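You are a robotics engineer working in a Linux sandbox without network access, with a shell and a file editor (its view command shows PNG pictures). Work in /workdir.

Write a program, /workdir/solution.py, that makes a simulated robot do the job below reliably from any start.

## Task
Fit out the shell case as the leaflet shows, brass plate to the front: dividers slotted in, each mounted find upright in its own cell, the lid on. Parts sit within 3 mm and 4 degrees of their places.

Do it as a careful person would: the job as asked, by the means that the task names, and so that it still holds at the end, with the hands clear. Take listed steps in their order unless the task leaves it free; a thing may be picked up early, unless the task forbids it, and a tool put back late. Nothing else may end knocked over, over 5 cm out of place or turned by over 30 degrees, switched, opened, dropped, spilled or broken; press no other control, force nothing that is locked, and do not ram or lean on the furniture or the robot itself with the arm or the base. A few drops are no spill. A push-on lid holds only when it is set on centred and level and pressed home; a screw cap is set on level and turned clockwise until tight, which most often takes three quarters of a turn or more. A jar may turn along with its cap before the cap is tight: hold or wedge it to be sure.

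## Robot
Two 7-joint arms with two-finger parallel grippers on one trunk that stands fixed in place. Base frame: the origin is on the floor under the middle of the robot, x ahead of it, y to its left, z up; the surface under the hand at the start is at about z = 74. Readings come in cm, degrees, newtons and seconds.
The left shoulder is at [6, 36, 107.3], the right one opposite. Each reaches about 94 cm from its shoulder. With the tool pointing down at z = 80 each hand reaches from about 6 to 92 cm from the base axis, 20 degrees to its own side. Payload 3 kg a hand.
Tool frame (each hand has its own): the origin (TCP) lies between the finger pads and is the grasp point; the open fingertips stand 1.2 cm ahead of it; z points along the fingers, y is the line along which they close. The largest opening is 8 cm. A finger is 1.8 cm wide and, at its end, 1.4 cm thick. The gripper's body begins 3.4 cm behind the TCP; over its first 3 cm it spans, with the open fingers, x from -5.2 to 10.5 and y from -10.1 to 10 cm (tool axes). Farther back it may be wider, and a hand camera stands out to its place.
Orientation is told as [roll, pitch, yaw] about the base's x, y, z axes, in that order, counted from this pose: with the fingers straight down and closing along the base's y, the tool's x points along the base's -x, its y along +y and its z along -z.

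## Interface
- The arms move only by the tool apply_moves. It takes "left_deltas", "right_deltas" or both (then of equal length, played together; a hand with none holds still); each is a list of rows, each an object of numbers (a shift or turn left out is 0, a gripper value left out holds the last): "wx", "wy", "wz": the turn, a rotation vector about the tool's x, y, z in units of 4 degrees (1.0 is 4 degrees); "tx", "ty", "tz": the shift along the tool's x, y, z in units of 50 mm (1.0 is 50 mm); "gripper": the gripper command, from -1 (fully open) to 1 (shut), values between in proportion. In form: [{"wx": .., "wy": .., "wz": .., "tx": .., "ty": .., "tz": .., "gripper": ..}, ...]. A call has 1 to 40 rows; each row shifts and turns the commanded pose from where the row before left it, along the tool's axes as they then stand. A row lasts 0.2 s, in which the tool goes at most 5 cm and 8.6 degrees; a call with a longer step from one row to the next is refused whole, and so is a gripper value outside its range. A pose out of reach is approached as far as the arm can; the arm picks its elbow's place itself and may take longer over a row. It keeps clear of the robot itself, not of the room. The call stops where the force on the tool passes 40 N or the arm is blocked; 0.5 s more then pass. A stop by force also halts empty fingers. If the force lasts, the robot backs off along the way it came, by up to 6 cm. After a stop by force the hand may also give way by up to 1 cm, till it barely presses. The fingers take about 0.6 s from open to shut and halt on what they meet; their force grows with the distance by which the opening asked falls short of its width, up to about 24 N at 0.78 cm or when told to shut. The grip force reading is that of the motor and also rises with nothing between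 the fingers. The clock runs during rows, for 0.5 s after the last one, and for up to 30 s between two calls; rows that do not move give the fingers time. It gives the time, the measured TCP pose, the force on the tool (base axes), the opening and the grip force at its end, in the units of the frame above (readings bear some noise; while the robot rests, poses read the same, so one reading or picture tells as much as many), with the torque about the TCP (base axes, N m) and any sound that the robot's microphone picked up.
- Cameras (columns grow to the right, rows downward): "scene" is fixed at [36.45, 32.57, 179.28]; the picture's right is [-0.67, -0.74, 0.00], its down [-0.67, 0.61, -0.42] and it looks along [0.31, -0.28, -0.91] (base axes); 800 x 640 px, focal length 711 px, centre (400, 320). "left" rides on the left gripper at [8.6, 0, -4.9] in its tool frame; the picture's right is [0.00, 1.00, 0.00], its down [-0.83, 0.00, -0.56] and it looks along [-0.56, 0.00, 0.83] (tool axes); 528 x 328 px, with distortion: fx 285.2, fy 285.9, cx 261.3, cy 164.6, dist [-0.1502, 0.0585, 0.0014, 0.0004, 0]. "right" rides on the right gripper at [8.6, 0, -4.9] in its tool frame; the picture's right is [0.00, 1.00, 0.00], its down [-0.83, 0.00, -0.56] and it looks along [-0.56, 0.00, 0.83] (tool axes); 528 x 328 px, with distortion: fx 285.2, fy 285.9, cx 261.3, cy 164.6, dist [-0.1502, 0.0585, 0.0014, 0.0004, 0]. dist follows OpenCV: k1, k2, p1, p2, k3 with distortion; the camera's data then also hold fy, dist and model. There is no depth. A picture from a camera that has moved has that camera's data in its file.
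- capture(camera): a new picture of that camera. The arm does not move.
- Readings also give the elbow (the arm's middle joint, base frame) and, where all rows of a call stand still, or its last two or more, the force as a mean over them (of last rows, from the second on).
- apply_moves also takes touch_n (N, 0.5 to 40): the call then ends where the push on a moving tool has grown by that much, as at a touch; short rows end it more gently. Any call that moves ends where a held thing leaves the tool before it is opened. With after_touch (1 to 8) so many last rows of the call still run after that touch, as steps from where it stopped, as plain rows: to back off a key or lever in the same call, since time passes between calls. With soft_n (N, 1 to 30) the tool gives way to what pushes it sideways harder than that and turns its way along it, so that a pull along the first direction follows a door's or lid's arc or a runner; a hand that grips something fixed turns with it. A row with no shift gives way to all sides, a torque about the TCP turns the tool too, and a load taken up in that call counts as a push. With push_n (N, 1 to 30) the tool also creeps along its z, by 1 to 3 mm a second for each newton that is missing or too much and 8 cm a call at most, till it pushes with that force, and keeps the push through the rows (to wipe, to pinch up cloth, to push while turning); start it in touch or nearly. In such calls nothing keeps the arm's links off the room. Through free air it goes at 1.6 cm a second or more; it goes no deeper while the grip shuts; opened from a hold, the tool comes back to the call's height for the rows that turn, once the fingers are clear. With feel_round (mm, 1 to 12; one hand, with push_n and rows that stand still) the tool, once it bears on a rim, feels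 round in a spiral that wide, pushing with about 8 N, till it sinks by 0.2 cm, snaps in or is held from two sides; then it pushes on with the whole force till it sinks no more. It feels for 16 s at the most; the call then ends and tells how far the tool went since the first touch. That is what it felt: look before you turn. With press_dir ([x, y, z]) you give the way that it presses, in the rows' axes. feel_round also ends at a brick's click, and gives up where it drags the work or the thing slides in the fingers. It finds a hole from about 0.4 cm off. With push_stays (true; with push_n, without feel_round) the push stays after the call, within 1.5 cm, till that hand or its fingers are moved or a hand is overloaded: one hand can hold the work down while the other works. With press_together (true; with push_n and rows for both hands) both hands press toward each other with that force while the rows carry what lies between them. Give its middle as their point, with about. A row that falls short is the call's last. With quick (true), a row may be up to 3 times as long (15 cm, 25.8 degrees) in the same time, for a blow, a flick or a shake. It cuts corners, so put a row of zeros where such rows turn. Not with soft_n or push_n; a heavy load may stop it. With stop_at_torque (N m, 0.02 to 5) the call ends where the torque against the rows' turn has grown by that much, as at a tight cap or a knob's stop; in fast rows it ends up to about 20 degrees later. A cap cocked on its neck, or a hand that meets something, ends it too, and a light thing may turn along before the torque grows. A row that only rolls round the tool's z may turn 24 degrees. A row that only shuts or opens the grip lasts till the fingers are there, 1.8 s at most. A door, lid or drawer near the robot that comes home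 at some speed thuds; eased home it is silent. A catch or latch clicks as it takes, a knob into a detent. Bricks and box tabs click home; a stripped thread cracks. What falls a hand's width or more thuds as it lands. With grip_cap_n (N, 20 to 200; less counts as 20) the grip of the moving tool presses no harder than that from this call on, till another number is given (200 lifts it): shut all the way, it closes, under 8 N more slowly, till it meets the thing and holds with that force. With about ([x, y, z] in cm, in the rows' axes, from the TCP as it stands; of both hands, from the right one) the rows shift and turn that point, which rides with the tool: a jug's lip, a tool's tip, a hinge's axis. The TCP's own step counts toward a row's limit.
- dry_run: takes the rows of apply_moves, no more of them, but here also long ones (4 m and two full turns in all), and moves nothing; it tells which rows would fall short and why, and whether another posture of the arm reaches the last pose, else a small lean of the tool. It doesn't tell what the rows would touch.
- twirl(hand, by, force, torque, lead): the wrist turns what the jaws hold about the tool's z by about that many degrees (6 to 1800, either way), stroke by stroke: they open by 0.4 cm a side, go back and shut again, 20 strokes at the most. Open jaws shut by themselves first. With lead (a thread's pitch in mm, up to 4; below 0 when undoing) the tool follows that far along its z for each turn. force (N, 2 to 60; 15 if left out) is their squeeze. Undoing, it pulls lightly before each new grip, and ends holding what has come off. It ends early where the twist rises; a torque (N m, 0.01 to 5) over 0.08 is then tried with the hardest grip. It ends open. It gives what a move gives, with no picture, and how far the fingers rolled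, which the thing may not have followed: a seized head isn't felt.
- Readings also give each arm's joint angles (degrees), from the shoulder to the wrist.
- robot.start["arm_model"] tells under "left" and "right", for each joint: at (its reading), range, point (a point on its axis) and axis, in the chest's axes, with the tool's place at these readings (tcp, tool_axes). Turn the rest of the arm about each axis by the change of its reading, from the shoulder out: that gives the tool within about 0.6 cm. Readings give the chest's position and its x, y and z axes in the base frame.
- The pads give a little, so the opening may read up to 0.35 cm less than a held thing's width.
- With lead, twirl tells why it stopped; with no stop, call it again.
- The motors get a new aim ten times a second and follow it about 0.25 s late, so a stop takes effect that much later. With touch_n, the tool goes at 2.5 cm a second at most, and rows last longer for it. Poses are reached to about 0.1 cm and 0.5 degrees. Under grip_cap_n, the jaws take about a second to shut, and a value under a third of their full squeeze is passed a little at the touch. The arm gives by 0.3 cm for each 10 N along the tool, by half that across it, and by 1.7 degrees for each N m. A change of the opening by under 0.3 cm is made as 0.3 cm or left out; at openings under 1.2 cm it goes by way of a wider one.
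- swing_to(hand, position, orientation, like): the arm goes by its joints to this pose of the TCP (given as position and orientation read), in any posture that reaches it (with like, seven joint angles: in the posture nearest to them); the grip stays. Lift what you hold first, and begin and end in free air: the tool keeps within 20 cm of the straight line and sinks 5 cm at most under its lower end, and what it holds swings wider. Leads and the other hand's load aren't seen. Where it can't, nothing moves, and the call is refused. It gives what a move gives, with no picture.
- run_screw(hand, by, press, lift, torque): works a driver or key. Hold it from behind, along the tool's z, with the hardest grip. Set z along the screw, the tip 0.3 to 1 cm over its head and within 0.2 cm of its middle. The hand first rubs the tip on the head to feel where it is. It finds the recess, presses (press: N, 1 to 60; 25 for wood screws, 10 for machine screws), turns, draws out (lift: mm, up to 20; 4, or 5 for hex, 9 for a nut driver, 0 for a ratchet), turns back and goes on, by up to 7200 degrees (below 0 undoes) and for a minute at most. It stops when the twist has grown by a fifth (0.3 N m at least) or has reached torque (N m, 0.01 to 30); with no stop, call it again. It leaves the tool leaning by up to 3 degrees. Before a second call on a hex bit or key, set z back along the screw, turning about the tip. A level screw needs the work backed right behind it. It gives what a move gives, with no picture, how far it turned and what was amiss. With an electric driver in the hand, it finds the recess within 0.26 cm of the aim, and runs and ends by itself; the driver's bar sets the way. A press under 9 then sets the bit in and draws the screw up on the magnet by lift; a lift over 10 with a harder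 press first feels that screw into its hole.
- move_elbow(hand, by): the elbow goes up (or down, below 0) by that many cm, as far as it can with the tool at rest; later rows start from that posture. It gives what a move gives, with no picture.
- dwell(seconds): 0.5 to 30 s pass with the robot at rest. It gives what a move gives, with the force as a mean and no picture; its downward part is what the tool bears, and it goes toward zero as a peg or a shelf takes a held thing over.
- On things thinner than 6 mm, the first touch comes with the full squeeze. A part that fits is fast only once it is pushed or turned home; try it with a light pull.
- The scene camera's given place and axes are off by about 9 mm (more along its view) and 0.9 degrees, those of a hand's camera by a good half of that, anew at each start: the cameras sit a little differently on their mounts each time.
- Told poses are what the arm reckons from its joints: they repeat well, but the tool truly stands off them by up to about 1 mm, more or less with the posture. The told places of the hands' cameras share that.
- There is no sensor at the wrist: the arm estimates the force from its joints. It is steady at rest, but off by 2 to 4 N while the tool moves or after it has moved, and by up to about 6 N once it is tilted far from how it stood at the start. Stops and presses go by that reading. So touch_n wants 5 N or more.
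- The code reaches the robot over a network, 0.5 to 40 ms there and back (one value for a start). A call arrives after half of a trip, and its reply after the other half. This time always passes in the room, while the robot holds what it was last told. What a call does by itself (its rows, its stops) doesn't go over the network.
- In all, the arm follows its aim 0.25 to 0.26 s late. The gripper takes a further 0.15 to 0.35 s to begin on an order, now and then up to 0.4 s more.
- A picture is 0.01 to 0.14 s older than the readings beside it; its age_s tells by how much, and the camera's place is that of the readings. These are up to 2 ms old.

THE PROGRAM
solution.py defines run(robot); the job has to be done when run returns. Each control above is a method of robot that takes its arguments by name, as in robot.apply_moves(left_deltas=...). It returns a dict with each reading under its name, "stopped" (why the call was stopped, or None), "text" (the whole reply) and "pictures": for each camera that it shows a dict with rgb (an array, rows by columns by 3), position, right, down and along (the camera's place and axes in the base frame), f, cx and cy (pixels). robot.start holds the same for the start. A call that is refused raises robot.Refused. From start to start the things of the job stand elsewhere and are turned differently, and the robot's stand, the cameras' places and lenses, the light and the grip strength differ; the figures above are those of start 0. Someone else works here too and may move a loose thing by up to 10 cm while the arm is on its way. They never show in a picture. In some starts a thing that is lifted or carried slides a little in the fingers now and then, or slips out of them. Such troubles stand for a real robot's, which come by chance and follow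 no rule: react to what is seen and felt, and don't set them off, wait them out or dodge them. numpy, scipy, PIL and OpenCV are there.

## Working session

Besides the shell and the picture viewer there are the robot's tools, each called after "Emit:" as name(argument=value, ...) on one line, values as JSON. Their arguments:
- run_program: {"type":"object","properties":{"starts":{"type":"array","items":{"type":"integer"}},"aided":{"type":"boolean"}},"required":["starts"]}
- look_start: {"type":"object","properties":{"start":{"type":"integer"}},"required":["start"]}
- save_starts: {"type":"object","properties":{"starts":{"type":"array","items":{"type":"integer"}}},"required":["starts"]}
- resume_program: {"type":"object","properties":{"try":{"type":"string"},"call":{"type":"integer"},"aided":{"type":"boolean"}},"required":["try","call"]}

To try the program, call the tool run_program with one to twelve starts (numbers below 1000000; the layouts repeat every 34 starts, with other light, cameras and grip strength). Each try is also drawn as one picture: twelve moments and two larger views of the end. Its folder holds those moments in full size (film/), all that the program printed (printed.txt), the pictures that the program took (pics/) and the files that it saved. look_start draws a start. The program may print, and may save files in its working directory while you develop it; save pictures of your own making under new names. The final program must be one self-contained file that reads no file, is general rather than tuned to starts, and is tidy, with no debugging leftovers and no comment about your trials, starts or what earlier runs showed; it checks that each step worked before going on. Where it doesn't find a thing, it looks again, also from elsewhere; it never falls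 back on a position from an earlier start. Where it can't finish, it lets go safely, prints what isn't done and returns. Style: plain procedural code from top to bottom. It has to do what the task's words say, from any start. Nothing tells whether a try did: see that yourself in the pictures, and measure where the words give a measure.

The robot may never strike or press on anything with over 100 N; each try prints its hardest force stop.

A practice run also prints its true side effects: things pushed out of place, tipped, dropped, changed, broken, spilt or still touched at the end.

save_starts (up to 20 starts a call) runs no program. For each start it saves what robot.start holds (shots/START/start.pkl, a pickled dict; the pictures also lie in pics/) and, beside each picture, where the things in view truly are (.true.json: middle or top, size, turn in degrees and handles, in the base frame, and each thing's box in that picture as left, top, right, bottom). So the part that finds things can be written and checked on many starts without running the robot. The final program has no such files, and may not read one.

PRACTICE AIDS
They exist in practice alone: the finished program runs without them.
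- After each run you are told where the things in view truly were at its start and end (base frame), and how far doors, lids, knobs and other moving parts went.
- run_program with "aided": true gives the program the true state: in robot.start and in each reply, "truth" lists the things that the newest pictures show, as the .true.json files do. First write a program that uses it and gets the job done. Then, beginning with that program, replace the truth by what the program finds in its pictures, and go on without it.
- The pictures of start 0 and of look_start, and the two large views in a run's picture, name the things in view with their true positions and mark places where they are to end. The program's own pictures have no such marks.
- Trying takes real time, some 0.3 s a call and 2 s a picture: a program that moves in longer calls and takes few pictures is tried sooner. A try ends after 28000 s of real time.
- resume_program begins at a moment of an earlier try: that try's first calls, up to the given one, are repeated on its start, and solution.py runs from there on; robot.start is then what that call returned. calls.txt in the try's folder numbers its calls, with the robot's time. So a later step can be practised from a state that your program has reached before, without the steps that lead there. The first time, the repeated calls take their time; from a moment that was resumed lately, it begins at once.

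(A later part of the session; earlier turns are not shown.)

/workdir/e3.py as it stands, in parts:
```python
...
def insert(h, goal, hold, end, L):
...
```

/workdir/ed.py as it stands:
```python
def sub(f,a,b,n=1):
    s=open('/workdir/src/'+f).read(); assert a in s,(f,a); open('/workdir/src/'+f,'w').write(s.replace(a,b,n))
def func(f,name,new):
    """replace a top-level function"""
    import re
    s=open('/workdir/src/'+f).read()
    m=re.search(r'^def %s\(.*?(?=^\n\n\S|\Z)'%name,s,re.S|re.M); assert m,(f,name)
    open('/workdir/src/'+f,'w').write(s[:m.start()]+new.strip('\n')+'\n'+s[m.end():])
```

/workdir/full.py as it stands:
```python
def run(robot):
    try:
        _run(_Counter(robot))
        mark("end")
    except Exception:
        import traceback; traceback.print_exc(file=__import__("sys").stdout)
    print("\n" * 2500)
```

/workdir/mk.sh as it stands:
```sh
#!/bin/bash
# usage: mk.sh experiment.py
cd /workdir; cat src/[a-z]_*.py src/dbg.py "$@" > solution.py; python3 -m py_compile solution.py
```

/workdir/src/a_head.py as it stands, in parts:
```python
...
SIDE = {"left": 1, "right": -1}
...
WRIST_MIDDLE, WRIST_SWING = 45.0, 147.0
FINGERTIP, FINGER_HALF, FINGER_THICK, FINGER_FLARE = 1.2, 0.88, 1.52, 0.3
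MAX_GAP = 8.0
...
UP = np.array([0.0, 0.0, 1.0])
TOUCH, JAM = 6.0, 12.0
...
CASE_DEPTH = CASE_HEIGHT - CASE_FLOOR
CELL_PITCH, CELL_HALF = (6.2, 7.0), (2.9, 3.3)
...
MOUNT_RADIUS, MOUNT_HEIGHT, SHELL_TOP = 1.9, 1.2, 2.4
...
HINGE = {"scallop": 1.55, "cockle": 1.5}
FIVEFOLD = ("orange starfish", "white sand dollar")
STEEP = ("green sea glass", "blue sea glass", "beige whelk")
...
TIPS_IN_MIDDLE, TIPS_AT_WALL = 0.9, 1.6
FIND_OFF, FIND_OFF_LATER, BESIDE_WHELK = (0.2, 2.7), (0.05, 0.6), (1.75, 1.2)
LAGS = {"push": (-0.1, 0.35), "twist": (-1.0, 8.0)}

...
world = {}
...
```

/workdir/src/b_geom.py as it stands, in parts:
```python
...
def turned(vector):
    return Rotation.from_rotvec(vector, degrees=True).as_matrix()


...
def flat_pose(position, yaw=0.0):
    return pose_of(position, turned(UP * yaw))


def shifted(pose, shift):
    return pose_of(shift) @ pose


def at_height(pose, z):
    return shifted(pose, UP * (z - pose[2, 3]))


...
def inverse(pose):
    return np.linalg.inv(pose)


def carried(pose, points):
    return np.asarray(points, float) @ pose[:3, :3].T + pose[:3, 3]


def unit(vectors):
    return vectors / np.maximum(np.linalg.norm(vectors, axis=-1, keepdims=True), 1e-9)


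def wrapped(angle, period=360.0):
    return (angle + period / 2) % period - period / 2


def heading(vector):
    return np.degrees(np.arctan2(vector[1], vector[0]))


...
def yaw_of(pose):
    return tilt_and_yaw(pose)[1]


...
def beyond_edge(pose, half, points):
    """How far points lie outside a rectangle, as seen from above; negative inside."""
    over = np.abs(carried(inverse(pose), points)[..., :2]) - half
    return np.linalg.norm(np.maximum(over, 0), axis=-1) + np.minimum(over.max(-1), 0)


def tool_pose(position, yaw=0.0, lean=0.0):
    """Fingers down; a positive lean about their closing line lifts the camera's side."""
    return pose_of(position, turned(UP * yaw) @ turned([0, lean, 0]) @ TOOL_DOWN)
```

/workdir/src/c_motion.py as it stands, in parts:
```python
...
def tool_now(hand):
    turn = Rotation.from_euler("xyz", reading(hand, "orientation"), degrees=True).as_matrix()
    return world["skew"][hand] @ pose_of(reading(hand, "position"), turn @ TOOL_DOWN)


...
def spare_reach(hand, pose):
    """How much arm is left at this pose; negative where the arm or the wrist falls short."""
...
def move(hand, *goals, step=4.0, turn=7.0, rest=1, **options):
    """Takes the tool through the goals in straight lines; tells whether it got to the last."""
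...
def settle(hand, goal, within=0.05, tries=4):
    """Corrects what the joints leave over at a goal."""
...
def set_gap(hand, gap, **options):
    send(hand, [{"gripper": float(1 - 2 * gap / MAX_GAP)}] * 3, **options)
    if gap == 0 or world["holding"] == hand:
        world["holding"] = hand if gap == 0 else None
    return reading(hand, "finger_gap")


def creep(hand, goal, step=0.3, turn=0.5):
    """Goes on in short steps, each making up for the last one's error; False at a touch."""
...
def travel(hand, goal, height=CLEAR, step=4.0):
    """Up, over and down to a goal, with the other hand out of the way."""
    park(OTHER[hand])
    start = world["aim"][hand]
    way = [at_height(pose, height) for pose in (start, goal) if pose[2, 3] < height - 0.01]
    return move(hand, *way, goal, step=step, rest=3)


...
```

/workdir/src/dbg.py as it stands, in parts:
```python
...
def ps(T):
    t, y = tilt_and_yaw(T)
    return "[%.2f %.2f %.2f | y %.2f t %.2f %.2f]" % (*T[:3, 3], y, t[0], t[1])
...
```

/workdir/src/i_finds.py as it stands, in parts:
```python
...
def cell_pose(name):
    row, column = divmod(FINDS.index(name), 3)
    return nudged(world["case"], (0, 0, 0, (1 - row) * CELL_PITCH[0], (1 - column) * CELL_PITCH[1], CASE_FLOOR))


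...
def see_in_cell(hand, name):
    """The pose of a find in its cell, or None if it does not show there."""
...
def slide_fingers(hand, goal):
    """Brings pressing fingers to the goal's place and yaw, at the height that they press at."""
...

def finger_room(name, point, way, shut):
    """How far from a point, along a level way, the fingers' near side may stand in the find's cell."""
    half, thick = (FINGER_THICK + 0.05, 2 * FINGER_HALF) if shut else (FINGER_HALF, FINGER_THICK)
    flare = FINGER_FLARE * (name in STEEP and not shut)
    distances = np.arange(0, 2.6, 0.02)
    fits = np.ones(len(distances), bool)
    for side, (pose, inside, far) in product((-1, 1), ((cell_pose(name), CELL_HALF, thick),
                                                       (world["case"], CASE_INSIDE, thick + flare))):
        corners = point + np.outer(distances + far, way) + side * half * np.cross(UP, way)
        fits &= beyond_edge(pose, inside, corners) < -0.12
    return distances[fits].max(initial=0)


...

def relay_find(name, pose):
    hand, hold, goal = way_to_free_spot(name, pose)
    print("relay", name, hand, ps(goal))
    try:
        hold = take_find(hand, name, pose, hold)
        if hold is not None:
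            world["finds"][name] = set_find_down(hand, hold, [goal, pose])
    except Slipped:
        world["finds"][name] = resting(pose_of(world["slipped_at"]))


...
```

```bash
cd /workdir && grep -v '^$' runs/041_start9/printed.txt | grep -E "RES|press|EVENT|Trace|Error|may sit" | sed -e 's/ 0.00 | y/ |/; s/ t 0.00 0.00//; s/ t -*0.00 -*0.00//' | cut -c1-150
```

```text
RES --- pink scallop [ 0.    0.   -5.    0.36  0.    0.  ]
   press left middle [-1.26  0.23] yaw -10 gap 0.10 tips 1.91
RES pink scallop push shut lag 0.00 wanted 0.47 left -0.04 [0.40 -0.03 | -0.84] 
   press left middle [0. 0.] yaw 0 gap 1.80 tips 1.97
RES pink scallop twist open lag 0.00 wanted 4.16 left 3.81 [0.47 -0.08 | -1.19] 
   press left middle [0. 0.] yaw 0 gap 1.80 tips 1.95
RES pink scallop twist open lag 3.81 wanted 3.81 left 5.12 [0.53 -0.18 | 0.12] 
   press left middle [0. 0.] yaw 0 gap 0.10 tips 2.10
RES pink scallop twist shut lag 0.00 wanted 5.12 left 4.26 [0.45 -0.38 | -0.74] 
   press left middle [ 0.27 -1.61] yaw 99 gap 0.10 tips 1.97
RES pink scallop push shut lag -0.04 wanted 0.39 left -0.10 [0.33 0.10 | -0.44] 
   press left middle [0. 0.] yaw 0 gap 0.10 tips 2.11
RES pink scallop twist shut lag 4.26 wanted 4.56 left 1.87 [-0.32 0.07 | -3.13] 
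   press left middle [-1.28  0.06] yaw -3 gap 0.10 tips 1.92
RES pink scallop push shut lag -0.10 wanted 0.68 left 0.01 [0.34 -0.03 | -3.49] 
RES --- pink scallop [0 0 0 0 0 0]
   press left middle [0. 0.] yaw 0 gap 1.80 tips 2.01
RES pink scallop twist open lag 0.00 wanted 2.97 left 1.07 [0.32 -0.04 | -1.07] 
   press left middle [ 0.69 -1.49] yaw 115 gap 0.10 tips 1.96
RES pink scallop push shut lag 0.00 wanted 0.32 left -0.08 [-0.06 0.13 | -0.60] 
RES --- green sea glass [0.   0.   5.   0.   0.36 0.  ]
   press right middle [0. 0.] yaw 0 gap 0.10 tips 1.64
RES green sea glass twist shut lag 0.00 wanted 5.51 left 3.26 [0.35 -0.29 | 1.74] 
   press right middle [ 0.5 -1.5] yaw 109 gap 0.10 tips 1.64
RES green sea glass push shut lag 0.00 wanted 0.74 left 0.25 [0.09 0.13 | 1.89] 
   press right middle [0. 0.] yaw 0 gap 0.10 tips 1.65
RES green sea glass twist shut lag 3.26 wanted 3.11 left 1.01 [0.26 0.05 | 3.99] 
   press right middle [ 0.54 -1.48] yaw 110 gap 0.10 tips 1.65
RES green sea glass push shut lag 0.25 wanted 0.41 left 0.12 [0.06 0.25 | 3.97] 
RES --- green sea glass [0 0 0 0 0 0]
   press left middle [0. 0.] yaw 0 gap 0.10 tips 1.70
RES green sea glass twist shut lag 0.00 wanted 3.91 left 2.91 [0.07 0.23 | 2.91] 
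   press right middle [0. 0.] yaw 0 gap 0.10 tips 1.65
RES green sea glass twist shut lag 2.91 wanted 2.91 left 1.33 [0.16 0.21 | 1.33] 
   press left middle [0.81 1.36] yaw -121 gap 0.10 tips 1.68
RES green sea glass push shut lag 0.00 wanted 0.26 left 0.11 [0.04 0.12 | 1.19] 
RES --- white sand dollar [ 0.    0.   -5.   -0.   -0.36  0.  ]
   press right middle [0. 0.] yaw 0 gap 1.80 tips 1.63
RES white sand dollar twist open lag 0.00 wanted 3.50 left 4.50 [0.05 0.03 | -0.50] 
   press right middle [0.19 1.57] yaw -97 gap 0.10 tips 1.67
RES white sand dollar push shut lag 0.00 wanted 0.39 left -0.14 [-0.08 -0.49 | 0.50] 
   press right middle [0. 0.] yaw 0 gap 1.80 tips 1.62
RES white sand dollar twist open lag 4.50 wanted 5.50 left 6.50 [-0.10 -0.40 | 1.50] 
   press right middle [0. 0.] yaw 0 gap 0.10 tips 1.84
RES white sand dollar twist shut lag 0.00 wanted 6.50 left 3.00 [0.10 -0.15 | -2.00] 
RES --- white sand dollar [0 0 0 0 0 0]
RES --- brown cockle [0.   0.   5.   0.25 0.25 0.  ]
   press left middle [-0.84 -1.12] yaw 53 gap 0.10 tips 2.06
RES brown cockle push shut lag 0.00 wanted 0.51 left -0.10 [0.31 0.35 | 0.09] 
   press left middle [0. 0.] yaw 0 gap 1.80 tips 2.07
RES brown cockle twist open lag 0.00 wanted 4.91 left 5.85 [0.17 0.42 | -0.85] 
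   press left middle [0. 0.] yaw 0 gap 1.80 tips 2.04
RES brown cockle twist open lag 5.85 wanted 5.85 left 8.69 [0.03 0.49 | -3.69] 
   press left middle [0. 0.] yaw 0 gap 0.10 tips 2.16
RES brown cockle twist shut lag 0.00 wanted 8.69 left 6.28 [-0.67 0.64 | -1.28] 
   press left middle [-1.18 -0.06] yaw 3 gap 0.10 tips 1.89
RES brown cockle push shut lag -0.10 wanted 1.00 left 0.11 [0.13 0.24 | -1.06] 
   press left middle [0. 0.] yaw 0 gap 0.10 tips 2.18
RES brown cockle twist shut lag 6.28 wanted 6.06 left 3.65 [-0.59 0.72 | 1.35] 
   press left middle [-1.28  0.05] yaw -2 gap 0.10 tips 1.90
RES brown cockle push shut lag 0.01 wanted 0.96 left -0.04 [0.29 0.23 | 1.25] 
   press left middle [0. 0.] yaw 0 gap 0.10 tips 2.16
RES brown cockle twist shut lag 8.00 wanted 3.75 left -2.64 [-0.23 0.96 | 7.64] 
   press left middle [-1.2   0.51] yaw -23 gap 0.10 tips 1.93
RES brown cockle push shut lag -0.03 wanted 0.85 left -0.03 [0.23 0.20 | 7.44] 
RES --- brown cockle [0 0 0 0 0 0]
   press left middle [0. 0.] yaw 0 gap 1.80 tips 2.04
RES brown cockle twist open lag 0.00 wanted 7.37 left 0.97 [0.23 0.36 | 0.97] 
   press left middle [0.38 1.6 ] yaw -103 gap 0.10 tips 2.08
RES brown cockle push shut lag 0.00 wanted 0.43 left -0.07 [-0.01 -0.07 | 1.84] 
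RES --- orange starfish [ 0.    0.   -5.   -0.25 -0.25  0.  ]
   press right middle [0. 0.] yaw 0 gap 1.80 tips 1.75
RES orange starfish twist open lag 0.00 wanted 5.41 left 3.91 [-0.21 -0.11 | -1.09] 
   press right middle [0. 0.] yaw 0 gap 1.80 tips 1.74
RES orange starfish twist open lag 3.91 wanted 3.91 left 2.84 [-0.26 -0.07 | -2.16] 
RES --- orange starfish [0 0 0 0 0 0]
   press right middle [-1.58 -0.03] yaw 1 gap 0.10 tips 1.84
RES orange starfish push shut lag 0.00 wanted 0.27 left -0.16 [0.17 0.01 | -2.14] 
RES --- purple scallop [ 0.    0.    5.   -0.25  0.25  0.  ]
   press right middle [ 0.87 -1.5 ] yaw 120 gap 0.10 tips 1.94
RES purple scallop push shut lag 0.00 wanted 0.41 left 0.00 [-0.30 0.19 | -1.43] 
   press right middle [0. 0.] yaw 0 gap 1.80 tips 1.92
RES purple scallop twist open lag 0.00 wanted 6.43 left 1.19 [-0.26 0.07 | 3.81] 
RES --- purple scallop [0 0 0 0 0 0]
   press right middle [0. 0.] yaw 0 gap 1.80 tips 1.91
RES purple scallop twist open lag 0.00 wanted 4.65 left 4.28 [-0.24 0.08 | 4.28] 
   press right middle [0. 0.] yaw 0 gap 1.80 tips 1.90
RES purple scallop twist open lag 4.28 wanted 4.28 left 3.48 [-0.20 0.04 | 3.48] 
   press right middle [0. 0.] yaw 0 gap 0.10 tips 2.07
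RES purple scallop twist shut lag 0.00 wanted 3.48 left 3.40 [-0.40 -0.09 | 3.40] 
   press right middle [-1.28 -0.11] yaw 5 gap 0.10 tips 1.90
RES purple scallop push shut lag 0.00 wanted 0.41 left -0.05 [0.05 0.04 | 3.47] 
   press right middle [0. 0.] yaw 0 gap 0.10 tips 2.06
RES purple scallop twist shut lag 3.40 wanted 3.47 left 1.86 [-0.43 -0.08 | 1.86] 
   press right middle [-1.28 -0.1 ] yaw 4 gap 0.10 tips 1.89
RES purple scallop push shut lag -0.05 wanted 0.44 left -0.01 [0.01 0.02 | 2.15] 
RES --- blue sea glass [ 0.    0.   -5.    0.25 -0.25  0.  ]
   press left middle [0. 0.] yaw 0 gap 0.10 tips 1.69
RES blue sea glass twist shut lag 0.00 wanted 6.27 left 4.84 [0.03 -0.26 | -0.16] 
   press left middle [0. 0.] yaw 0 gap 0.10 tips 1.70
RES blue sea glass twist shut lag 4.84 wanted 4.84 left 1.64 [0.48 -0.17 | -3.36] 
   press left middle [0.37 1.54] yaw -104 gap 0.10 tips 1.68
RES blue sea glass push shut lag 0.00 wanted 0.24 left -0.12 [0.13 -0.25 | -3.26] 
RES --- blue sea glass [0 0 0 0 0 0]
   press left middle [0. 0.] yaw 0 gap 0.10 tips 1.70
RES blue sea glass twist shut lag 0.00 wanted 2.98 left 2.94 [0.12 -0.28 | -2.94] 
   press left middle [0. 0.] yaw 0 gap 0.10 tips 1.69
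RES blue sea glass twist shut lag 2.94 wanted 2.94 left 1.44 [0.01 -0.31 | -1.44] 
   press left middle [ 0.07 -1.58] yaw 93 gap 0.10 tips 1.70
RES blue sea glass push shut lag 0.00 wanted 0.31 left -0.04 [-0.07 0.04 | -2.23] 
RES --- beige whelk [0.   0.   5.   0.34 0.12 0.  ]
   press right middle [0. 0.] yaw 148 gap 3.08 tips 1.11
RES beige whelk push open lag 0.00 wanted 0.50 left 0.17 [0.16 0.10 | 1.95] 
   press left middle [-1.75  1.2 ] yaw 0 gap 0.10 tips 1.11
RES beige whelk twist shut lag 0.00 wanted 3.05 left 4.35 [0.11 0.10 | 0.65] 
   press left middle [-1.75  1.2 ] yaw 0 gap 0.10 tips 1.13
RES beige whelk twist shut lag 4.35 wanted 4.35 left 3.39 [0.15 0.04 | 1.61] 
   press left middle [-1.75  1.2 ] yaw 0 gap 0.10 tips 1.11
RES beige whelk twist shut lag 7.74 wanted 3.39 left -2.48 [0.34 -0.01 | 7.48] 
RES --- beige whelk [0 0 0 0 0 0]
   press right middle [-0.18 -0.19] yaw -44 gap 2.95 tips 1.10
RES beige whelk push open lag 0.00 wanted 0.43 left 0.35 [0.35 -0.03 | 9.55] 
   press right middle [ 0.14 -0.02] yaw 260 gap 1.48 tips 1.73
RES --- yellow cockle [ 0.    0.   -5.   -0.34 -0.12  0.  ]
   press right middle [0. 0.] yaw 0 gap 1.80 tips 1.97
RES yellow cockle twist open lag 0.00 wanted 5.03 left 3.02 [-0.14 -0.12 | -1.98] 
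   press right middle [0. 0.] yaw 0 gap 1.80 tips 1.97
RES yellow cockle twist open lag 3.02 wanted 3.02 left -0.99 [-0.15 -0.06 | -5.99] 
RES --- yellow cockle [0 0 0 0 0 0]
   press right middle [0. 0.] yaw 0 gap 1.80 tips 2.01
RES yellow cockle twist open lag 0.00 wanted 6.07 left 4.69 [-0.11 0.09 | -4.69] 
   press right middle [0. 0.] yaw 0 gap 1.80 tips 2.03
RES yellow cockle twist open lag 4.69 wanted 4.69 left 4.77 [-0.09 0.27 | -4.77] 
   press right middle [0. 0.] yaw 0 gap 0.10 tips 2.12
RES yellow cockle twist shut lag 0.00 wanted 4.77 left 0.62 [-0.25 0.24 | -0.62] 
   press right middle [-0.73  1.22] yaw -59 gap 0.10 tips 2.00
RES yellow cockle push shut lag 0.00 wanted 0.34 left -0.21 [0.03 -0.27 | -0.82] 
   press right middle [ 0.23 -1.61] yaw 98 gap 0.10 tips 2.09
RES yellow cockle push shut lag -0.10 wanted 0.27 left -0.01 [-0.05 -0.00 | -0.97] 
```

```bash
cd /workdir && cat > /tmp/e.py <<'EOF'
import sys; sys.path.insert(0,'/workdir')
from ed import *
s=open('/workdir/src/i_finds.py').read()
a=s.index('def finger_room('); b=s.index('def relay_find(')
new='''def room_in_cell(name, spot):
    """How far the shut fingertips at a spot may move before they come too near a side of the find's cell."""
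    corners = list(product((-FINGER_HALF, FINGER_HALF), (-FINGER_THICK, FINGER_THICK), (0,)))
    return -beyond_edge(cell_pose(name), CELL_HALF, carried(spot, corners)).max() - 0.12


def spots_beside_whelk(pose):
    """The tall whelk would tip under the fingers, so they bear on its mount; gives merits and spots."""
    return [(y / 10, pose @ flat_pose((side * BESIDE_WHELK, y, 0))) for side in (-1, 1) for y in (1.2, 0.8, 0.4)]


def spots_behind(name, pose, shift):
    """Spots behind the top of a find from which the fingers drive it along a shift, with their merits."""
    spots = []
    for angle, less in product(range(-60, 61, 6), np.arange(0, 0.9, 0.1)):
        way = turned(UP * angle) @ unit(shift) @ pose[:3, :3]
        back = FINGER_HALF + 0.7 - 0.3 * way[0] * (name.split()[-1] in HINGE) - less
        spots.append((np.cos(np.radians(angle)) - 2 * less, pose @ flat_pose(-back * way, heading(way))))
    return spots


def press_on_find(name, spot):
    """Presses the shut fingertips on a find at a spot; gives the hand and whether they bear on it."""
    pose_over = [spot @ tool_pose(UP * (CASE_DEPTH + FINGERTIP + 0.3), yaw) for yaw in (0, 180)]
    hand, over = max(product(SIDE, pose_over), key=lambda way: spare_reach(*way))
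    travel(hand, shifted(over, UP))
    set_gap(hand, 0.1)
    move(hand, over, step=0.3, touch_n=TOUCH)
    settle(hand, over)
    floor = spot[2, 3] + FINGERTIP
    if creep(hand, at_height(over, floor + SHELL_TOP), 0.5):
        move(hand, at_height(world["aim"][hand], floor + MOUNT_HEIGHT - 0.5), step=0.1, touch_n=TOUCH)
    print("   press", hand, ps(inverse(cell_pose(name)) @ spot), "tips %.2f" % (tool_now(hand)[2, 3] - floor))
    bears = tool_now(hand)[2, 3] - floor < (MOUNT_HEIGHT + 0.3 if "whelk" in name else SHELL_TOP - 0.1)
    if bears:
        move(hand, shifted(world["aim"][hand], -0.3 * UP), step=0.15)
    return hand, bears


def push_find(name, pose, shift):
    """Slides a find in its cell; gives the hand that did it."""
    def merit(entry):
        value, spot = entry
        return value + 20 * min(room_in_cell(name, spot), 0) + 2 * min(room_in_cell(name, shifted(spot, shift)), 0)

    _, spot = max(spots_beside_whelk(pose) if "whelk" in name else spots_behind(name, pose, shift), key=merit)
    shift = shift + unit(shift) * min(room_in_cell(name, shifted(spot, shift)), 0)
    hand, bears = press_on_find(name, spot)
    if bears:
        slide_fingers(hand, shifted(tool_now(hand), shift))
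    return hand


def twist_find(name, pose, turn):
    """Turns a find while sliding it in circles, which frees it from the felt's hold; gives the hand."""
    spots = spots_beside_whelk(pose) if "whelk" in name else [(0, pose)]
    _, spot = max(spots, key=lambda entry: entry[0] + room_in_cell(name, entry[1]))
    radius, count = np.clip(room_in_cell(name, spot), 0.1, 0.4), 12 * int(np.ceil(abs(turn) / 4))
    hand, bears = press_on_find(name, spot)
    aim, pressed = (inverse(pose) @ each for each in (world["aim"][hand], tool_now(hand)))
    way = [pose @ flat_pose(turned(UP * 30 * k)[:, 0] * radius * min(k / 3, (count - k) / 3, 1), turn * k / count) @ aim
           for k in range(1, count + 1)]
    if bears and move(hand, *way, rest=2, touch_n=JAM):
        slide_fingers(hand, pose @ flat_pose((0, 0, 0), turn) @ pressed)
    return hand


def find_error(name, pose):
    """The shift and the turn that would take a find to its place."""
    turn = yaw_of(inverse(pose) @ cell_pose(name))
    return (cell_pose(name) - pose)[:3, 3], wrapped(turn, 72 if name in FIVEFOLD else 360)


def true_up_find(hand, name):
    """Pushes and twists a find in its cell till it sits right; False if it is not in its cell.

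    What the find lags behind the fingers is added the next time.
    """
    shift_lag, turn_lag = (0.05 if name in STEEP else -0.06), 0.0
    pose = see_in_cell(hand, name)
    for attempt in range(16):
        if pose is None:
            return False
        shift, turn = find_error(name, pose)
        most_off, most_turn = np.add(FIND_OFF, np.multiply(FIND_OFF_LATER, min(attempt / 6, 1)))
        if np.linalg.norm(shift) < most_off and abs(turn) < most_turn:
            return True
        twisting = abs(turn) >= most_turn and np.linalg.norm(shift) < 0.4
        if twisting:
            hand = twist_find(name, pose, np.clip(turn + np.sign(turn) * turn_lag, -30, 30))
        else:
            hand = push_find(name, pose, shift + unit(shift) * shift_lag)
        move(hand, shifted(world["aim"][hand], 0.8 * UP), step=0.15)
        pose = see_in_cell(hand, name)
        if pose is not None: print("RES", name, "twist" if twisting else "push", "lag %.2f %.1f wanted" % (shift_lag, turn_lag), shift[:2], "%.1f left" % turn, find_error(name, pose)[0][:2], "%.1f" % find_error(name, pose)[1])
        if pose is not None and twisting:
            turn_lag = np.clip(turn_lag + find_error(name, pose)[1] * np.sign(turn), 0, 6)
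        elif pose is not None:
            shift_lag = np.clip(shift_lag + find_error(name, pose)[0] @ unit(shift), -0.1, 0.35)
    print(f"The {name} may sit a little off its place.")
    return pose is not None


'''
open('/workdir/src/i_finds.py','w').write(s[:a]+new+s[b:])
sub('a_head.py','FINGERTIP, FINGER_HALF, FINGER_THICK, FINGER_FLARE = 1.2, 0.88, 1.52, 0.3','FINGERTIP, FINGER_HALF, FINGER_THICK = 1.2, 0.88, 1.57')
sub('a_head.py','''(0.05, 0.6), (1.75, 1.2)
LAGS = {"push": (-0.1, 0.35), "twist": (-1.0, 8.0)}''','(0.05, 0.6), 1.77')
EOF
python3 /tmp/e.py
./mk.sh full.py
```

```text
(no output)
```

Emit:
run_program(starts=[5,6,7,8,9,10,11,12,13,14], aided=true)

```text
start 5: the program ran to its end; ended at 568 s after 343 calls; force stops 0; side effects: none; picture: runs/042_start5/film.png
truly, at the start (base frame, cm): long divider middle [81.7, 31.4, 76.1], turned -91.0 degrees; short divider middle [82.6, -23.5, 76.1], turned -90.0 degrees; long divider middle [86.5, 31.3, 76.1], turned -91.0 degrees; short divider middle [87.4, -23.5, 76.1], turned -90.0 degrees; mounted pink scallop middle [68.3, -31.3, 75.8], turned -90.0 degrees; mounted green sea glass middle [59.7, -31.7, 75.6], turned 144.0 degrees; mounted white sand dollar middle [75.8, -23.5, 75.7], turned -90.0 degrees; mounted brown cockle middle [54.8, -12.1, 75.6], turned -92.0 degrees; mounted orange starfish middle [75.4, -14.5, 75.8], turned 131.0 degrees; mounted purple scallop middle [60.8, -23.5, 75.8], turned -44.0 degrees; mounted blue sea glass middle [74.5, -31.4, 75.6], turned -120.0 degrees; mounted beige whelk middle [68.3, -15.7, 76.1], turned -44.0 degrees; mounted yellow cockle middle [68.3, -23.5, 75.9], turned -113.0 degrees; glazed case lid middle [66.7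, 31.5, 76.5], turned -91.0 degrees; shell case middle [73.8, 4.5, 76.3], turned -90.0 degrees; case lid board middle [71.9, 31.5, 74.8], turned -91.0 degrees
truly, at the end (base frame, cm): long divider middle [73.0, 4.7, 76.5], turned -90.0 degrees; short divider middle [70.0, 8.3, 76.5], turned 180.0 degrees; long divider middle [66.8, 4.7, 76.5], turned -90.0 degrees; short divider middle [69.8, -6.1, 79.9], turned -1.0 degrees; mounted pink scallop middle [68.1, -31.3, 75.8], turned -90.0 degrees; mounted green sea glass middle [59.5, -31.7, 75.6], turned 144.0 degrees; mounted white sand dollar middle [75.6, -23.5, 75.7], turned -90.0 degrees; mounted brown cockle middle [58.1, -12.8, 75.9], turned -92.0 degrees; mounted orange starfish middle [75.2, -14.5, 75.8], turned 131.0 degrees; mounted purple scallop middle [60.6, -23.5, 75.8], turned -44.0 degrees; mounted blue sea glass middle [74.3, -31.4, 75.6], turned -120.0 degrees; mounted beige whelk middle [68.1, -15.7, 76.1], turned -44.0 degrees; mounted yellow cockle middle [68.1, -23.5, 75.9], turned -113.0 degrees; glazed case lid middle [64.8, 31.5, 76.5], turned -90.0 degrees; case lid board middle [69.9, 31.5, 74.8], turned -91.0 degrees; mounted shell board middle [72.6, -23.5, 74.8], turned -90.0 degrees

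start 6: the program ran to its end; ended at 949 s after 613 calls; force stops 0; side effects: none; picture: runs/042_start6/film.png
truly, at the start (base frame, cm): long divider middle [81.2, 34.8, 76.1], turned -91.0 degrees; short divider middle [82.6, -23.5, 76.1], turned -90.0 degrees; long divider middle [86.0, 34.7, 76.1], turned -91.0 degrees; short divider middle [87.4, -23.5, 76.1], turned -90.0 degrees; mounted pink scallop middle [68.3, -31.3, 75.8], turned -90.0 degrees; mounted green sea glass middle [61.1, -18.4, 75.6], turned -39.0 degrees; mounted white sand dollar middle [77.4, -23.5, 75.7], turned -67.0 degrees; mounted brown cockle middle [56.3, -36.2, 75.9], turned -136.0 degrees; mounted orange starfish middle [75.5, -14.0, 75.8], turned -38.0 degrees; mounted purple scallop middle [57.2, -25.2, 75.8], turned -91.0 degrees; mounted blue sea glass middle [75.8, -31.3, 75.6], turned -67.0 degrees; mounted beige whelk middle [68.3, -15.7, 76.1], turned -44.0 degrees; mounted yellow cockle middle [68.3, -23.5, 75.9], turned -113.0 degrees; glazed case lid middle [66.2, 35.1, 76.5], turned -91.0 degrees; mounted shell board middle [72.8, -23.5, 74.8], turned -90.0 degrees; case lid board middle [71.4, 35.0, 74.8], turned -91.0 degrees
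truly, at the end (base frame, cm): long divider middle [72.8, 5.0, 76.5], turned -89.0 degrees; short divider middle [69.6, 8.5, 76.5], turned -179.0 degrees; long divider middle [66.6, 4.9, 76.5], turned -89.0 degrees; short divider middle [69.8, 1.4, 76.5], turned -179.0 degrees; mounted pink scallop middle [68.4, -31.1, 75.8], turned -89.0 degrees; mounted green sea glass middle [76.0, 5.1, 76.0], turned -90.0 degrees; mounted white sand dollar middle [76.0, -2.1, 76.1], turned -89.0 degrees; mounted brown cockle middle [69.7, 11.8, 76.3], turned -89.0 degrees; mounted orange starfish middle [69.7, 4.9, 76.2], turned -19.0 degrees; mounted purple scallop middle [73.2, 49.9, 75.0], turned -28.0 degrees; mounted blue sea glass middle [75.9, -31.1, 75.6], turned -66.0 degrees; mounted beige whelk middle [68.2, -15.6, 76.1], turned -43.0 degrees; mounted yellow cockle middle [68.3, -23.4, 75.9], turned -112.0 degrees; glazed case lid middle [64.8, 35.1, 76.5], turned -91.0 degrees; case lid board middle [69.9, 35.0, 74.8], turned -91.0 degrees; mounted shell board middle [72.8, -23.3, 74.8], turned -89.0 degrees

start 7: the program ran to its end; ended at 1198 s after 801 calls; force stops 0; side effects: none; picture: runs/042_start7/film.png
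truly, at the start (base frame, cm): long divider middle [81.0, 34.0, 76.1], turned -90.0 degrees; short divider middle [81.0, -23.9, 76.1], turned -94.0 degrees; long divider middle [85.8, 34.0, 76.1], turned -90.0 degrees; short divider middle [85.7, -24.2, 76.1], turned -94.0 degrees; mounted pink scallop middle [66.2, -30.8, 75.8], turned -94.0 degrees; mounted green sea glass middle [59.1, -11.1, 75.6], turned 178.0 degrees; mounted white sand dollar middle [74.2, -23.5, 75.7], turned -94.0 degrees; mounted brown cockle middle [56.3, -33.6, 75.9], turned -173.0 degrees; mounted orange starfish middle [74.6, -15.7, 75.8], turned -117.0 degrees; mounted purple scallop middle [56.6, -22.7, 75.8], turned 98.0 degrees; mounted blue sea glass middle [76.0, -32.1, 75.6], turned -124.0 degrees; mounted beige whelk middle [68.1, -11.6, 76.1], turned -95.0 degrees; mounted yellow cockle middle [66.7, -23.0, 75.9], turned -117.0 degrees; glazed case lid middle [66.6, 30.8, 76.5], turned -86.0 degrees; mounted shell board middle [71.2, -23.3, 74.8], turned -94.0 degrees; shell case middle [73.8, 4.5, 76.3], turned -90.0 degrees
truly, at the end (base frame, cm): long divider middle [72.3, 4.9, 76.5], turned -89.0 degrees; short divider middle [69.2, 8.3, 76.5], turned -179.0 degrees; long divider middle [66.1, 4.7, 76.5], turned -89.0 degrees; short divider middle [69.3, 1.3, 76.5], turned -179.0 degrees; mounted pink scallop middle [75.3, 12.0, 76.2], turned -86.0 degrees; mounted green sea glass middle [75.4, 4.9, 76.0], turned -89.0 degrees; mounted white sand dollar middle [75.5, -2.1, 76.1], turned -90.0 degrees; mounted brown cockle middle [69.0, 12.0, 76.3], turned -89.0 degrees; mounted orange starfish middle [69.4, 4.8, 76.2], turned -90.0 degrees; mounted purple scallop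 middle [69.4, -2.1, 76.2], turned -90.0 degrees; mounted blue sea glass middle [63.0, 11.7, 76.0], turned -89.0 degrees; mounted beige whelk middle [63.2, 4.8, 76.5], turned -86.0 degrees; mounted yellow cockle middle [63.2, -2.3, 76.3], turned -89.0 degrees; glazed case lid middle [69.2, 4.9, 79.7], turned -89.0 degrees; case lid board middle [70.3, 33.9, 74.8], turned -90.0 degrees; mounted shell board middle [69.7, -23.2, 74.8], turned -94.0 degrees

start 8: the program ran to its end; ended at 1352 s after 883 calls; force stops 0; side effects: none; picture: runs/042_start8/film.png
truly, at the start (base frame, cm): long divider middle [81.6, 33.3, 76.1], turned -93.0 degrees; short divider middle [82.6, -23.5, 76.1], turned -90.0 degrees; long divider middle [86.4, 33.1, 76.1], turned -93.0 degrees; short divider middle [87.4, -23.5, 76.1], turned -90.0 degrees; mounted pink scallop middle [66.2, -29.5, 75.8], turned 179.0 degrees; mounted green sea glass middle [56.5, -6.7, 74.8], turned 119.0 degrees; mounted white sand dollar middle [75.8, -23.5, 75.7], turned -90.0 degrees; mounted brown cockle middle [55.9, -31.3, 75.9], turned -1.0 degrees; mounted orange starfish middle [75.6, -11.7, 75.8], turned -130.0 degrees; mounted purple scallop middle [56.8, -24.7, 75.8], turned 6.0 degrees; mounted blue sea glass middle [75.8, -31.3, 75.6], turned -67.0 degrees; mounted beige whelk middle [65.1, -12.1, 76.1], turned 154.0 degrees; mounted yellow cockle middle [68.3, -23.5, 75.9], turned -113.0 degrees; glazed case lid middle [66.6, 34.1, 76.5], turned -93.0 degrees; shell case middle [73.8, 4.5, 76.3], turned -90.0 degrees; case lid board middle [71.8, 33.8, 74.8], turned -93.0 degrees
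truly, at the end (base frame, cm): long divider middle [72.8, 4.7, 76.5], turned -90.0 degrees; short divider middle [69.7, 8.2, 76.5], turned -179.0 degrees; long divider middle [66.6, 4.7, 76.5], turned -90.0 degrees; short divider middle [69.7, 1.2, 76.5], turned -180.0 degrees; mounted pink scallop middle [75.7, 11.9, 76.2], turned -88.0 degrees; mounted green sea glass middle [75.8, 4.8, 76.0], turned -92.0 degrees; mounted white sand dollar middle [75.8, -2.2, 76.1], turned -90.0 degrees; mounted brown cockle middle [69.6, 11.7, 76.3], turned -89.0 degrees; mounted orange starfish middle [69.7, 4.7, 76.2], turned -162.0 degrees; mounted purple scallop middle [69.8, -2.2, 76.2], turned -89.0 degrees; mounted blue sea glass middle [63.4, 11.7, 76.0], turned -91.0 degrees; mounted beige whelk middle [63.6, 4.7, 76.5], turned -92.0 degrees; mounted yellow cockle middle [63.6, -2.2, 76.3], turned -90.0 degrees; glazed case lid middle [69.6, 4.7, 79.7], turned -90.0 degrees; case lid board middle [71.5, 33.8, 74.8], turned -93.0 degrees; mounted shell board middle [72.6, -23.5, 74.8], turned -90.0 degrees

start 9: the program ran to its end; ended at 1103 s after 737 calls; force stops 0; side effects: none; picture: runs/042_start9/film.png
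truly, at the start (base frame, cm): long divider middle [81.7, 27.1, 76.1], turned -93.0 degrees; short divider middle [82.6, -28.5, 76.1], turned -90.0 degrees; long divider middle [86.5, 26.8, 76.1], turned -93.0 degrees; short divider middle [87.4, -28.5, 76.1], turned -90.0 degrees; mounted pink scallop middle [64.9, -37.3, 75.8], turned 24.0 degrees; mounted green sea glass middle [54.6, -21.9, 75.3], turned -104.0 degrees; mounted white sand dollar middle [75.8, -28.5, 75.7], turned -90.0 degrees; mounted brown cockle middle [58.5, -35.3, 75.9], turned -80.0 degrees; mounted orange starfish middle [75.1, -18.7, 75.8], turned -54.0 degrees; mounted purple scallop middle [60.8, -28.5, 75.8], turned -44.0 degrees; mounted blue sea glass middle [74.9, -37.8, 75.6], turned -169.0 degrees; mounted beige whelk middle [66.7, -20.6, 76.1], turned -6.0 degrees; mounted yellow cockle middle [68.3, -28.5, 75.9], turned -113.0 degrees; glazed case lid middle [65.3, 27.9, 76.5], turned 178.0 degrees; shell case middle [73.8, -0.5, 76.3], turned -90.0 degrees; mounted shell board middle [72.8, -28.5, 74.8], turned -90.0 degrees
truly, at the end (base frame, cm): long divider middle [73.5, -0.4, 76.5], turned -91.0 degrees; short divider middle [70.5, 3.2, 76.5], turned 0.0 degrees; long divider middle [67.3, -0.3, 76.5], turned -90.0 degrees; short divider middle [70.4, -3.8, 76.5], turned 0.0 degrees; mounted pink scallop middle [76.5, 6.7, 76.2], turned -90.0 degrees; mounted green sea glass middle [76.6, -0.5, 76.0], turned -91.0 degrees; mounted white sand dollar middle [76.5, -7.5, 76.1], turned -91.0 degrees; mounted brown cockle middle [70.4, 6.6, 76.3], turned -90.0 degrees; mounted orange starfish middle [70.6, -0.4, 76.2], turned -19.0 degrees; mounted purple scallop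 middle [70.3, -7.3, 76.2], turned -91.0 degrees; mounted blue sea glass middle [64.3, 6.6, 76.0], turned -90.0 degrees; mounted beige whelk middle [64.3, -0.2, 76.5], turned -92.0 degrees; mounted yellow cockle middle [64.2, -7.3, 76.3], turned -91.0 degrees; glazed case lid middle [70.4, -0.3, 79.7], turned 90.0 degrees; case lid board middle [72.1, 27.6, 74.8], turned -93.0 degrees; mounted shell board middle [72.9, -28.5, 74.8], turned -90.0 degrees

start 10: the program ran to its end; ended at 1311 s after 849 calls; force stops 0; side effects: none; picture: runs/042_start10/film.png
truly, at the start (base frame, cm): long divider middle [81.2, 30.3, 76.1], turned -91.0 degrees; short divider middle [82.6, -28.5, 76.1], turned -90.0 degrees; long divider middle [86.0, 30.2, 76.1], turned -91.0 degrees; short divider middle [87.4, -28.5, 76.1], turned -90.0 degrees; mounted pink scallop middle [68.3, -36.3, 75.8], turned -90.0 degrees; mounted green sea glass middle [57.7, -19.5, 75.6], turned 29.0 degrees; mounted white sand dollar middle [75.8, -28.5, 75.7], turned -90.0 degrees; mounted brown cockle middle [55.1, -40.7, 75.7], turned 54.0 degrees; mounted orange starfish middle [75.8, -20.7, 75.8], turned -113.0 degrees; mounted purple scallop middle [56.7, -26.4, 75.8], turned 44.0 degrees; mounted blue sea glass middle [75.8, -36.3, 75.6], turned -67.0 degrees; mounted beige whelk middle [68.3, -20.7, 76.1], turned -44.0 degrees; mounted yellow cockle middle [64.5, -29.2, 75.9], turned -138.0 degrees; glazed case lid middle [66.2, 30.5, 76.5], turned -91.0 degrees; shell case middle [73.8, -0.5, 76.3], turned -90.0 degrees; case lid board middle [71.4, 30.4, 74.8], turned -91.0 degrees
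truly, at the end (base frame, cm): long divider middle [73.4, -0.2, 76.5], turned -90.0 degrees; short divider middle [70.4, 3.3, 76.5], turned 0.0 degrees; long divider middle [67.2, -0.2, 76.5], turned -90.0 degrees; short divider middle [70.3, -3.7, 76.5], turned 0.0 degrees; mounted pink scallop middle [76.5, 6.8, 76.2], turned -89.0 degrees; mounted green sea glass middle [76.4, -0.3, 76.0], turned -90.0 degrees; mounted white sand dollar middle [76.4, -7.4, 76.1], turned -89.0 degrees; mounted brown cockle middle [70.3, 6.7, 76.3], turned -90.0 degrees; mounted orange starfish middle [70.4, -0.2, 76.2], turned -92.0 degrees; mounted purple scallop middle [70.2, -7.2, 76.2], turned -90.0 degrees; mounted blue sea glass middle [64.2, 6.8, 76.0], turned -92.0 degrees; mounted beige whelk middle [64.3, -0.1, 76.5], turned -92.0 degrees; mounted yellow cockle middle [64.0, -7.2, 76.3], turned -90.0 degrees; glazed case lid middle [70.3, -0.2, 79.7], turned -90.0 degrees; case lid board middle [69.9, 30.4, 74.8], turned -91.0 degrees; mounted shell board middle [72.9, -28.5, 74.8], turned -90.0 degrees

start 11: the program ran to its end; ended at 1293 s after 849 calls; force stops 0; side effects: none; picture: runs/042_start11/film.png
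truly, at the start (base frame, cm): long divider middle [81.5, 28.2, 76.1], turned -87.0 degrees; short divider middle [82.6, -28.5, 76.1], turned -90.0 degrees; long divider middle [86.3, 28.5, 76.1], turned -87.0 degrees; short divider middle [87.4, -28.5, 76.1], turned -90.0 degrees; mounted pink scallop middle [68.3, -36.3, 75.8], turned -90.0 degrees; mounted green sea glass middle [54.9, -20.4, 75.4], turned -163.0 degrees; mounted white sand dollar middle [77.9, -31.0, 75.7], turned -128.0 degrees; mounted brown cockle middle [55.0, -42.6, 75.5], turned -33.0 degrees; mounted orange starfish middle [78.7, -15.7, 75.8], turned -160.0 degrees; mounted purple scallop middle [60.5, -34.4, 75.8], turned 112.0 degrees; mounted blue sea glass middle [77.2, -37.9, 75.6], turned -58.0 degrees; mounted beige whelk middle [68.3, -20.7, 76.1], turned -44.0 degrees; mounted yellow cockle middle [68.3, -28.5, 75.9], turned -113.0 degrees; glazed case lid middle [66.5, 25.3, 76.5], turned 168.0 degrees; mounted shell board middle [72.8, -28.5, 74.8], turned -90.0 degrees
truly, at the end (base frame, cm): long divider middle [73.3, -0.2, 76.5], turned 90.0 degrees; short divider middle [70.2, 3.3, 76.5], turned 180.0 degrees; long divider middle [67.1, -0.2, 76.5], turned -90.0 degrees; short divider middle [70.2, -3.7, 76.5], turned 180.0 degrees; mounted pink scallop middle [76.4, 6.8, 76.2], turned -89.0 degrees; mounted green sea glass middle [76.3, -0.1, 76.0], turned -91.0 degrees; mounted white sand dollar middle [76.3, -7.3, 76.1], turned -162.0 degrees; mounted brown cockle middle [70.1, 6.8, 76.3], turned -90.0 degrees; mounted orange starfish middle [70.2, -0.2, 76.2], turned -163.0 degrees; mounted purple scallop middle [70.1, -7.1, 76.2], turned -91.0 degrees; mounted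 blue sea glass middle [63.9, 6.7, 76.0], turned -90.0 degrees; mounted beige whelk middle [63.9, 0.0, 76.5], turned -91.0 degrees; mounted yellow cockle middle [63.9, -7.2, 76.3], turned -90.0 degrees; glazed case lid middle [70.1, -0.1, 79.7], turned 90.0 degrees; case lid board middle [70.1, 27.7, 74.8], turned -87.0 degrees; mounted shell board middle [72.8, -28.5, 74.8], turned -90.0 degrees

start 12: the program ran to its end; ended at 1429 s after 918 calls; force stops 0; side effects: none; picture: runs/042_start12/film.png
truly, at the start (base frame, cm): long divider middle [86.1, 34.6, 76.1], turned -92.0 degrees; short divider middle [87.6, -23.5, 76.1], turned -90.0 degrees; long divider middle [90.9, 34.4, 76.1], turned -92.0 degrees; short divider middle [92.4, -23.5, 76.1], turned -90.0 degrees; mounted pink scallop middle [73.3, -31.3, 75.8], turned -90.0 degrees; mounted green sea glass middle [63.2, -16.4, 75.6], turned 96.0 degrees; mounted white sand dollar middle [82.1, -21.4, 75.7], turned -54.0 degrees; mounted brown cockle middle [63.9, -37.6, 75.6], turned -87.0 degrees; mounted orange starfish middle [82.2, -13.2, 75.8], turned -140.0 degrees; mounted purple scallop middle [61.4, -26.5, 75.8], turned 0.0 degrees; mounted blue sea glass middle [80.8, -31.3, 75.6], turned -67.0 degrees; mounted beige whelk middle [75.4, -12.4, 76.1], turned -79.0 degrees; mounted yellow cockle middle [69.2, -21.6, 75.9], turned -4.0 degrees; glazed case lid middle [71.1, 35.2, 76.5], turned -92.0 degrees; mounted shell board middle [77.8, -23.5, 74.8], turned -90.0 degrees; shell case middle [78.8, 4.5, 76.3], turned -90.0 degrees
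truly, at the end (base frame, cm): long divider middle [78.5, 4.7, 76.5], turned -89.0 degrees; short divider middle [75.4, 8.2, 76.5], turned -179.0 degrees; long divider middle [72.3, 4.7, 76.5], turned -89.0 degrees; short divider middle [75.5, 1.2, 76.5], turned -180.0 degrees; mounted pink scallop middle [81.6, 11.8, 76.2], turned -88.0 degrees; mounted green sea glass middle [81.7, 4.7, 76.0], turned -91.0 degrees; mounted white sand dollar middle [81.6, -2.3, 76.1], turned -91.0 degrees; mounted brown cockle middle [75.4, 11.6, 76.3], turned -90.0 degrees; mounted orange starfish middle [75.4, 4.8, 76.2], turned -163.0 degrees; mounted purple scallop middle [75.3, -2.3, 76.2], turned -89.0 degrees; mounted blue sea glass middle [69.0, 11.7, 76.0], turned -89.0 degrees; mounted beige whelk middle [69.3, 4.8, 76.5], turned -90.0 degrees; mounted yellow cockle middle [69.2, -2.4, 76.3], turned -89.0 degrees; glazed case lid middle [75.4, 4.8, 79.7], turned -90.0 degrees; case lid board middle [76.6, 35.0, 74.8], turned -92.0 degrees

start 13: the program ran to its end; ended at 1397 s after 925 calls; force stops 0; side effects: none; picture: runs/042_start13/film.png
truly, at the start (base frame, cm): long divider middle [80.0, 31.0, 76.1], turned -92.0 degrees; short divider middle [82.6, -23.5, 76.1], turned -90.0 degrees; long divider middle [84.8, 30.9, 76.1], turned -92.0 degrees; short divider middle [87.4, -23.5, 76.1], turned -90.0 degrees; mounted pink scallop middle [68.3, -31.3, 75.8], turned -90.0 degrees; mounted green sea glass middle [55.2, -15.1, 75.5], turned 166.0 degrees; mounted white sand dollar middle [77.8, -21.8, 75.7], turned 149.0 degrees; mounted brown cockle middle [54.8, -35.9, 75.6], turned -2.0 degrees; mounted orange starfish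 middle [78.3, -11.7, 75.8], turned -134.0 degrees; mounted purple scallop middle [60.8, -23.5, 75.8], turned -44.0 degrees; mounted blue sea glass middle [75.7, -28.6, 75.6], turned -42.0 degrees; mounted beige whelk middle [64.3, -13.8, 76.1], turned 35.0 degrees; mounted yellow cockle middle [69.1, -20.7, 75.9], turned 21.0 degrees; glazed case lid middle [65.0, 31.5, 76.5], turned -92.0 degrees; case lid board middle [70.2, 31.3, 74.8], turned -92.0 degrees; shell case middle [73.8, 4.5, 76.3], turned -90.0 degrees
truly, at the end (base frame, cm): long divider middle [72.3, 5.5, 76.5], turned -90.0 degrees; short divider middle [69.2, 9.0, 76.5], turned -180.0 degrees; long divider middle [66.1, 5.4, 76.5], turned -90.0 degrees; short divider middle [69.2, 2.0, 76.5], turned 0.0 degrees; mounted pink scallop middle [75.4, 12.6, 76.2], turned -88.0 degrees; mounted green sea glass middle [75.5, 5.4, 76.0], turned -90.0 degrees; mounted white sand dollar middle [75.4, -1.5, 76.1], turned 125.0 degrees; mounted brown cockle middle [69.2, 12.3, 76.3], turned -89.0 degrees; mounted orange starfish middle [69.4, 5.4, 76.2], turned 126.0 degrees; mounted purple scallop middle [69.3, -1.4, 76.2], turned -90.0 degrees; mounted blue sea glass middle [62.9, 12.2, 76.0], turned -90.0 degrees; mounted beige whelk middle [63.1, 5.5, 76.5], turned -92.0 degrees; mounted yellow cockle middle [63.1, -1.5, 76.3], turned -90.0 degrees; glazed case lid middle [69.2, 5.6, 79.7], turned -90.0 degrees; case lid board middle [70.2, 31.3, 74.8], turned -92.0 degrees; mounted shell board middle [72.6, -23.4, 74.8], turned -90.0 degrees

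start 14: the program ran to its end; ended at 1103 s after 731 calls; force stops 0; side effects: none; picture: runs/042_start14/film.png
truly, at the start (base frame, cm): long divider middle [81.4, 29.7, 76.1], turned -86.0 degrees; short divider middle [82.6, -28.5, 76.1], turned -90.0 degrees; long divider middle [86.1, 30.1, 76.1], turned -86.0 degrees; short divider middle [87.4, -28.5, 76.1], turned -90.0 degrees; mounted pink scallop middle [66.7, -36.9, 75.8], turned 48.0 degrees; mounted green sea glass middle [61.9, -22.1, 75.6], turned -173.0 degrees; mounted white sand dollar middle [76.4, -27.0, 75.7], turned -180.0 degrees; mounted brown cockle middle [56.0, -38.4, 75.9], turned 80.0 degrees; mounted orange starfish middle [75.8, -20.7, 75.8], turned -113.0 degrees; mounted purple scallop middle [55.2, -23.9, 75.7], turned 33.0 degrees; mounted blue sea glass middle [75.8, -36.3, 75.6], turned -67.0 degrees; mounted beige whelk middle [68.3, -20.7, 76.1], turned -44.0 degrees; mounted yellow cockle middle [68.3, -28.5, 75.9], turned -113.0 degrees; glazed case lid middle [64.9, 28.1, 76.5], turned -92.0 degrees; case lid board middle [71.6, 29.0, 74.8], turned -86.0 degrees; shell case middle [73.8, -0.5, 76.3], turned -90.0 degrees
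truly, at the end (base frame, cm): long divider middle [73.2, -0.6, 76.5], turned -91.0 degrees; short divider middle [70.2, 2.9, 76.5], turned 0.0 degrees; long divider middle [67.0, -0.5, 76.5], turned -91.0 degrees; short divider middle [70.1, -4.1, 76.5], turned -1.0 degrees; mounted pink scallop middle [76.3, 6.3, 76.2], turned -89.0 degrees; mounted green sea glass middle [76.2, -0.7, 76.0], turned -91.0 degrees; mounted white sand dollar middle [76.2, -7.6, 76.1], turned -164.0 degrees; mounted brown cockle middle [70.2, 6.4, 76.3], turned -90.0 degrees; mounted orange starfish middle [70.2, -0.7, 76.2], turned -92.0 degrees; mounted purple scallop middle [70.1, -7.4, 76.2], turned -90.0 degrees; mounted blue sea glass middle [64.0, 6.4, 76.0], turned -92.0 degrees; mounted beige whelk middle [64.0, -0.6, 76.5], turned -90.0 degrees; mounted yellow cockle middle [63.8, -7.5, 76.3], turned -92.0 degrees; glazed case lid middle [70.0, -0.7, 79.7], turned -91.0 degrees; case lid board middle [70.7, 28.9, 74.8], turned -86.0 degrees; mounted shell board middle [72.8, -28.5, 74.8], turned -90.0 degrees
```

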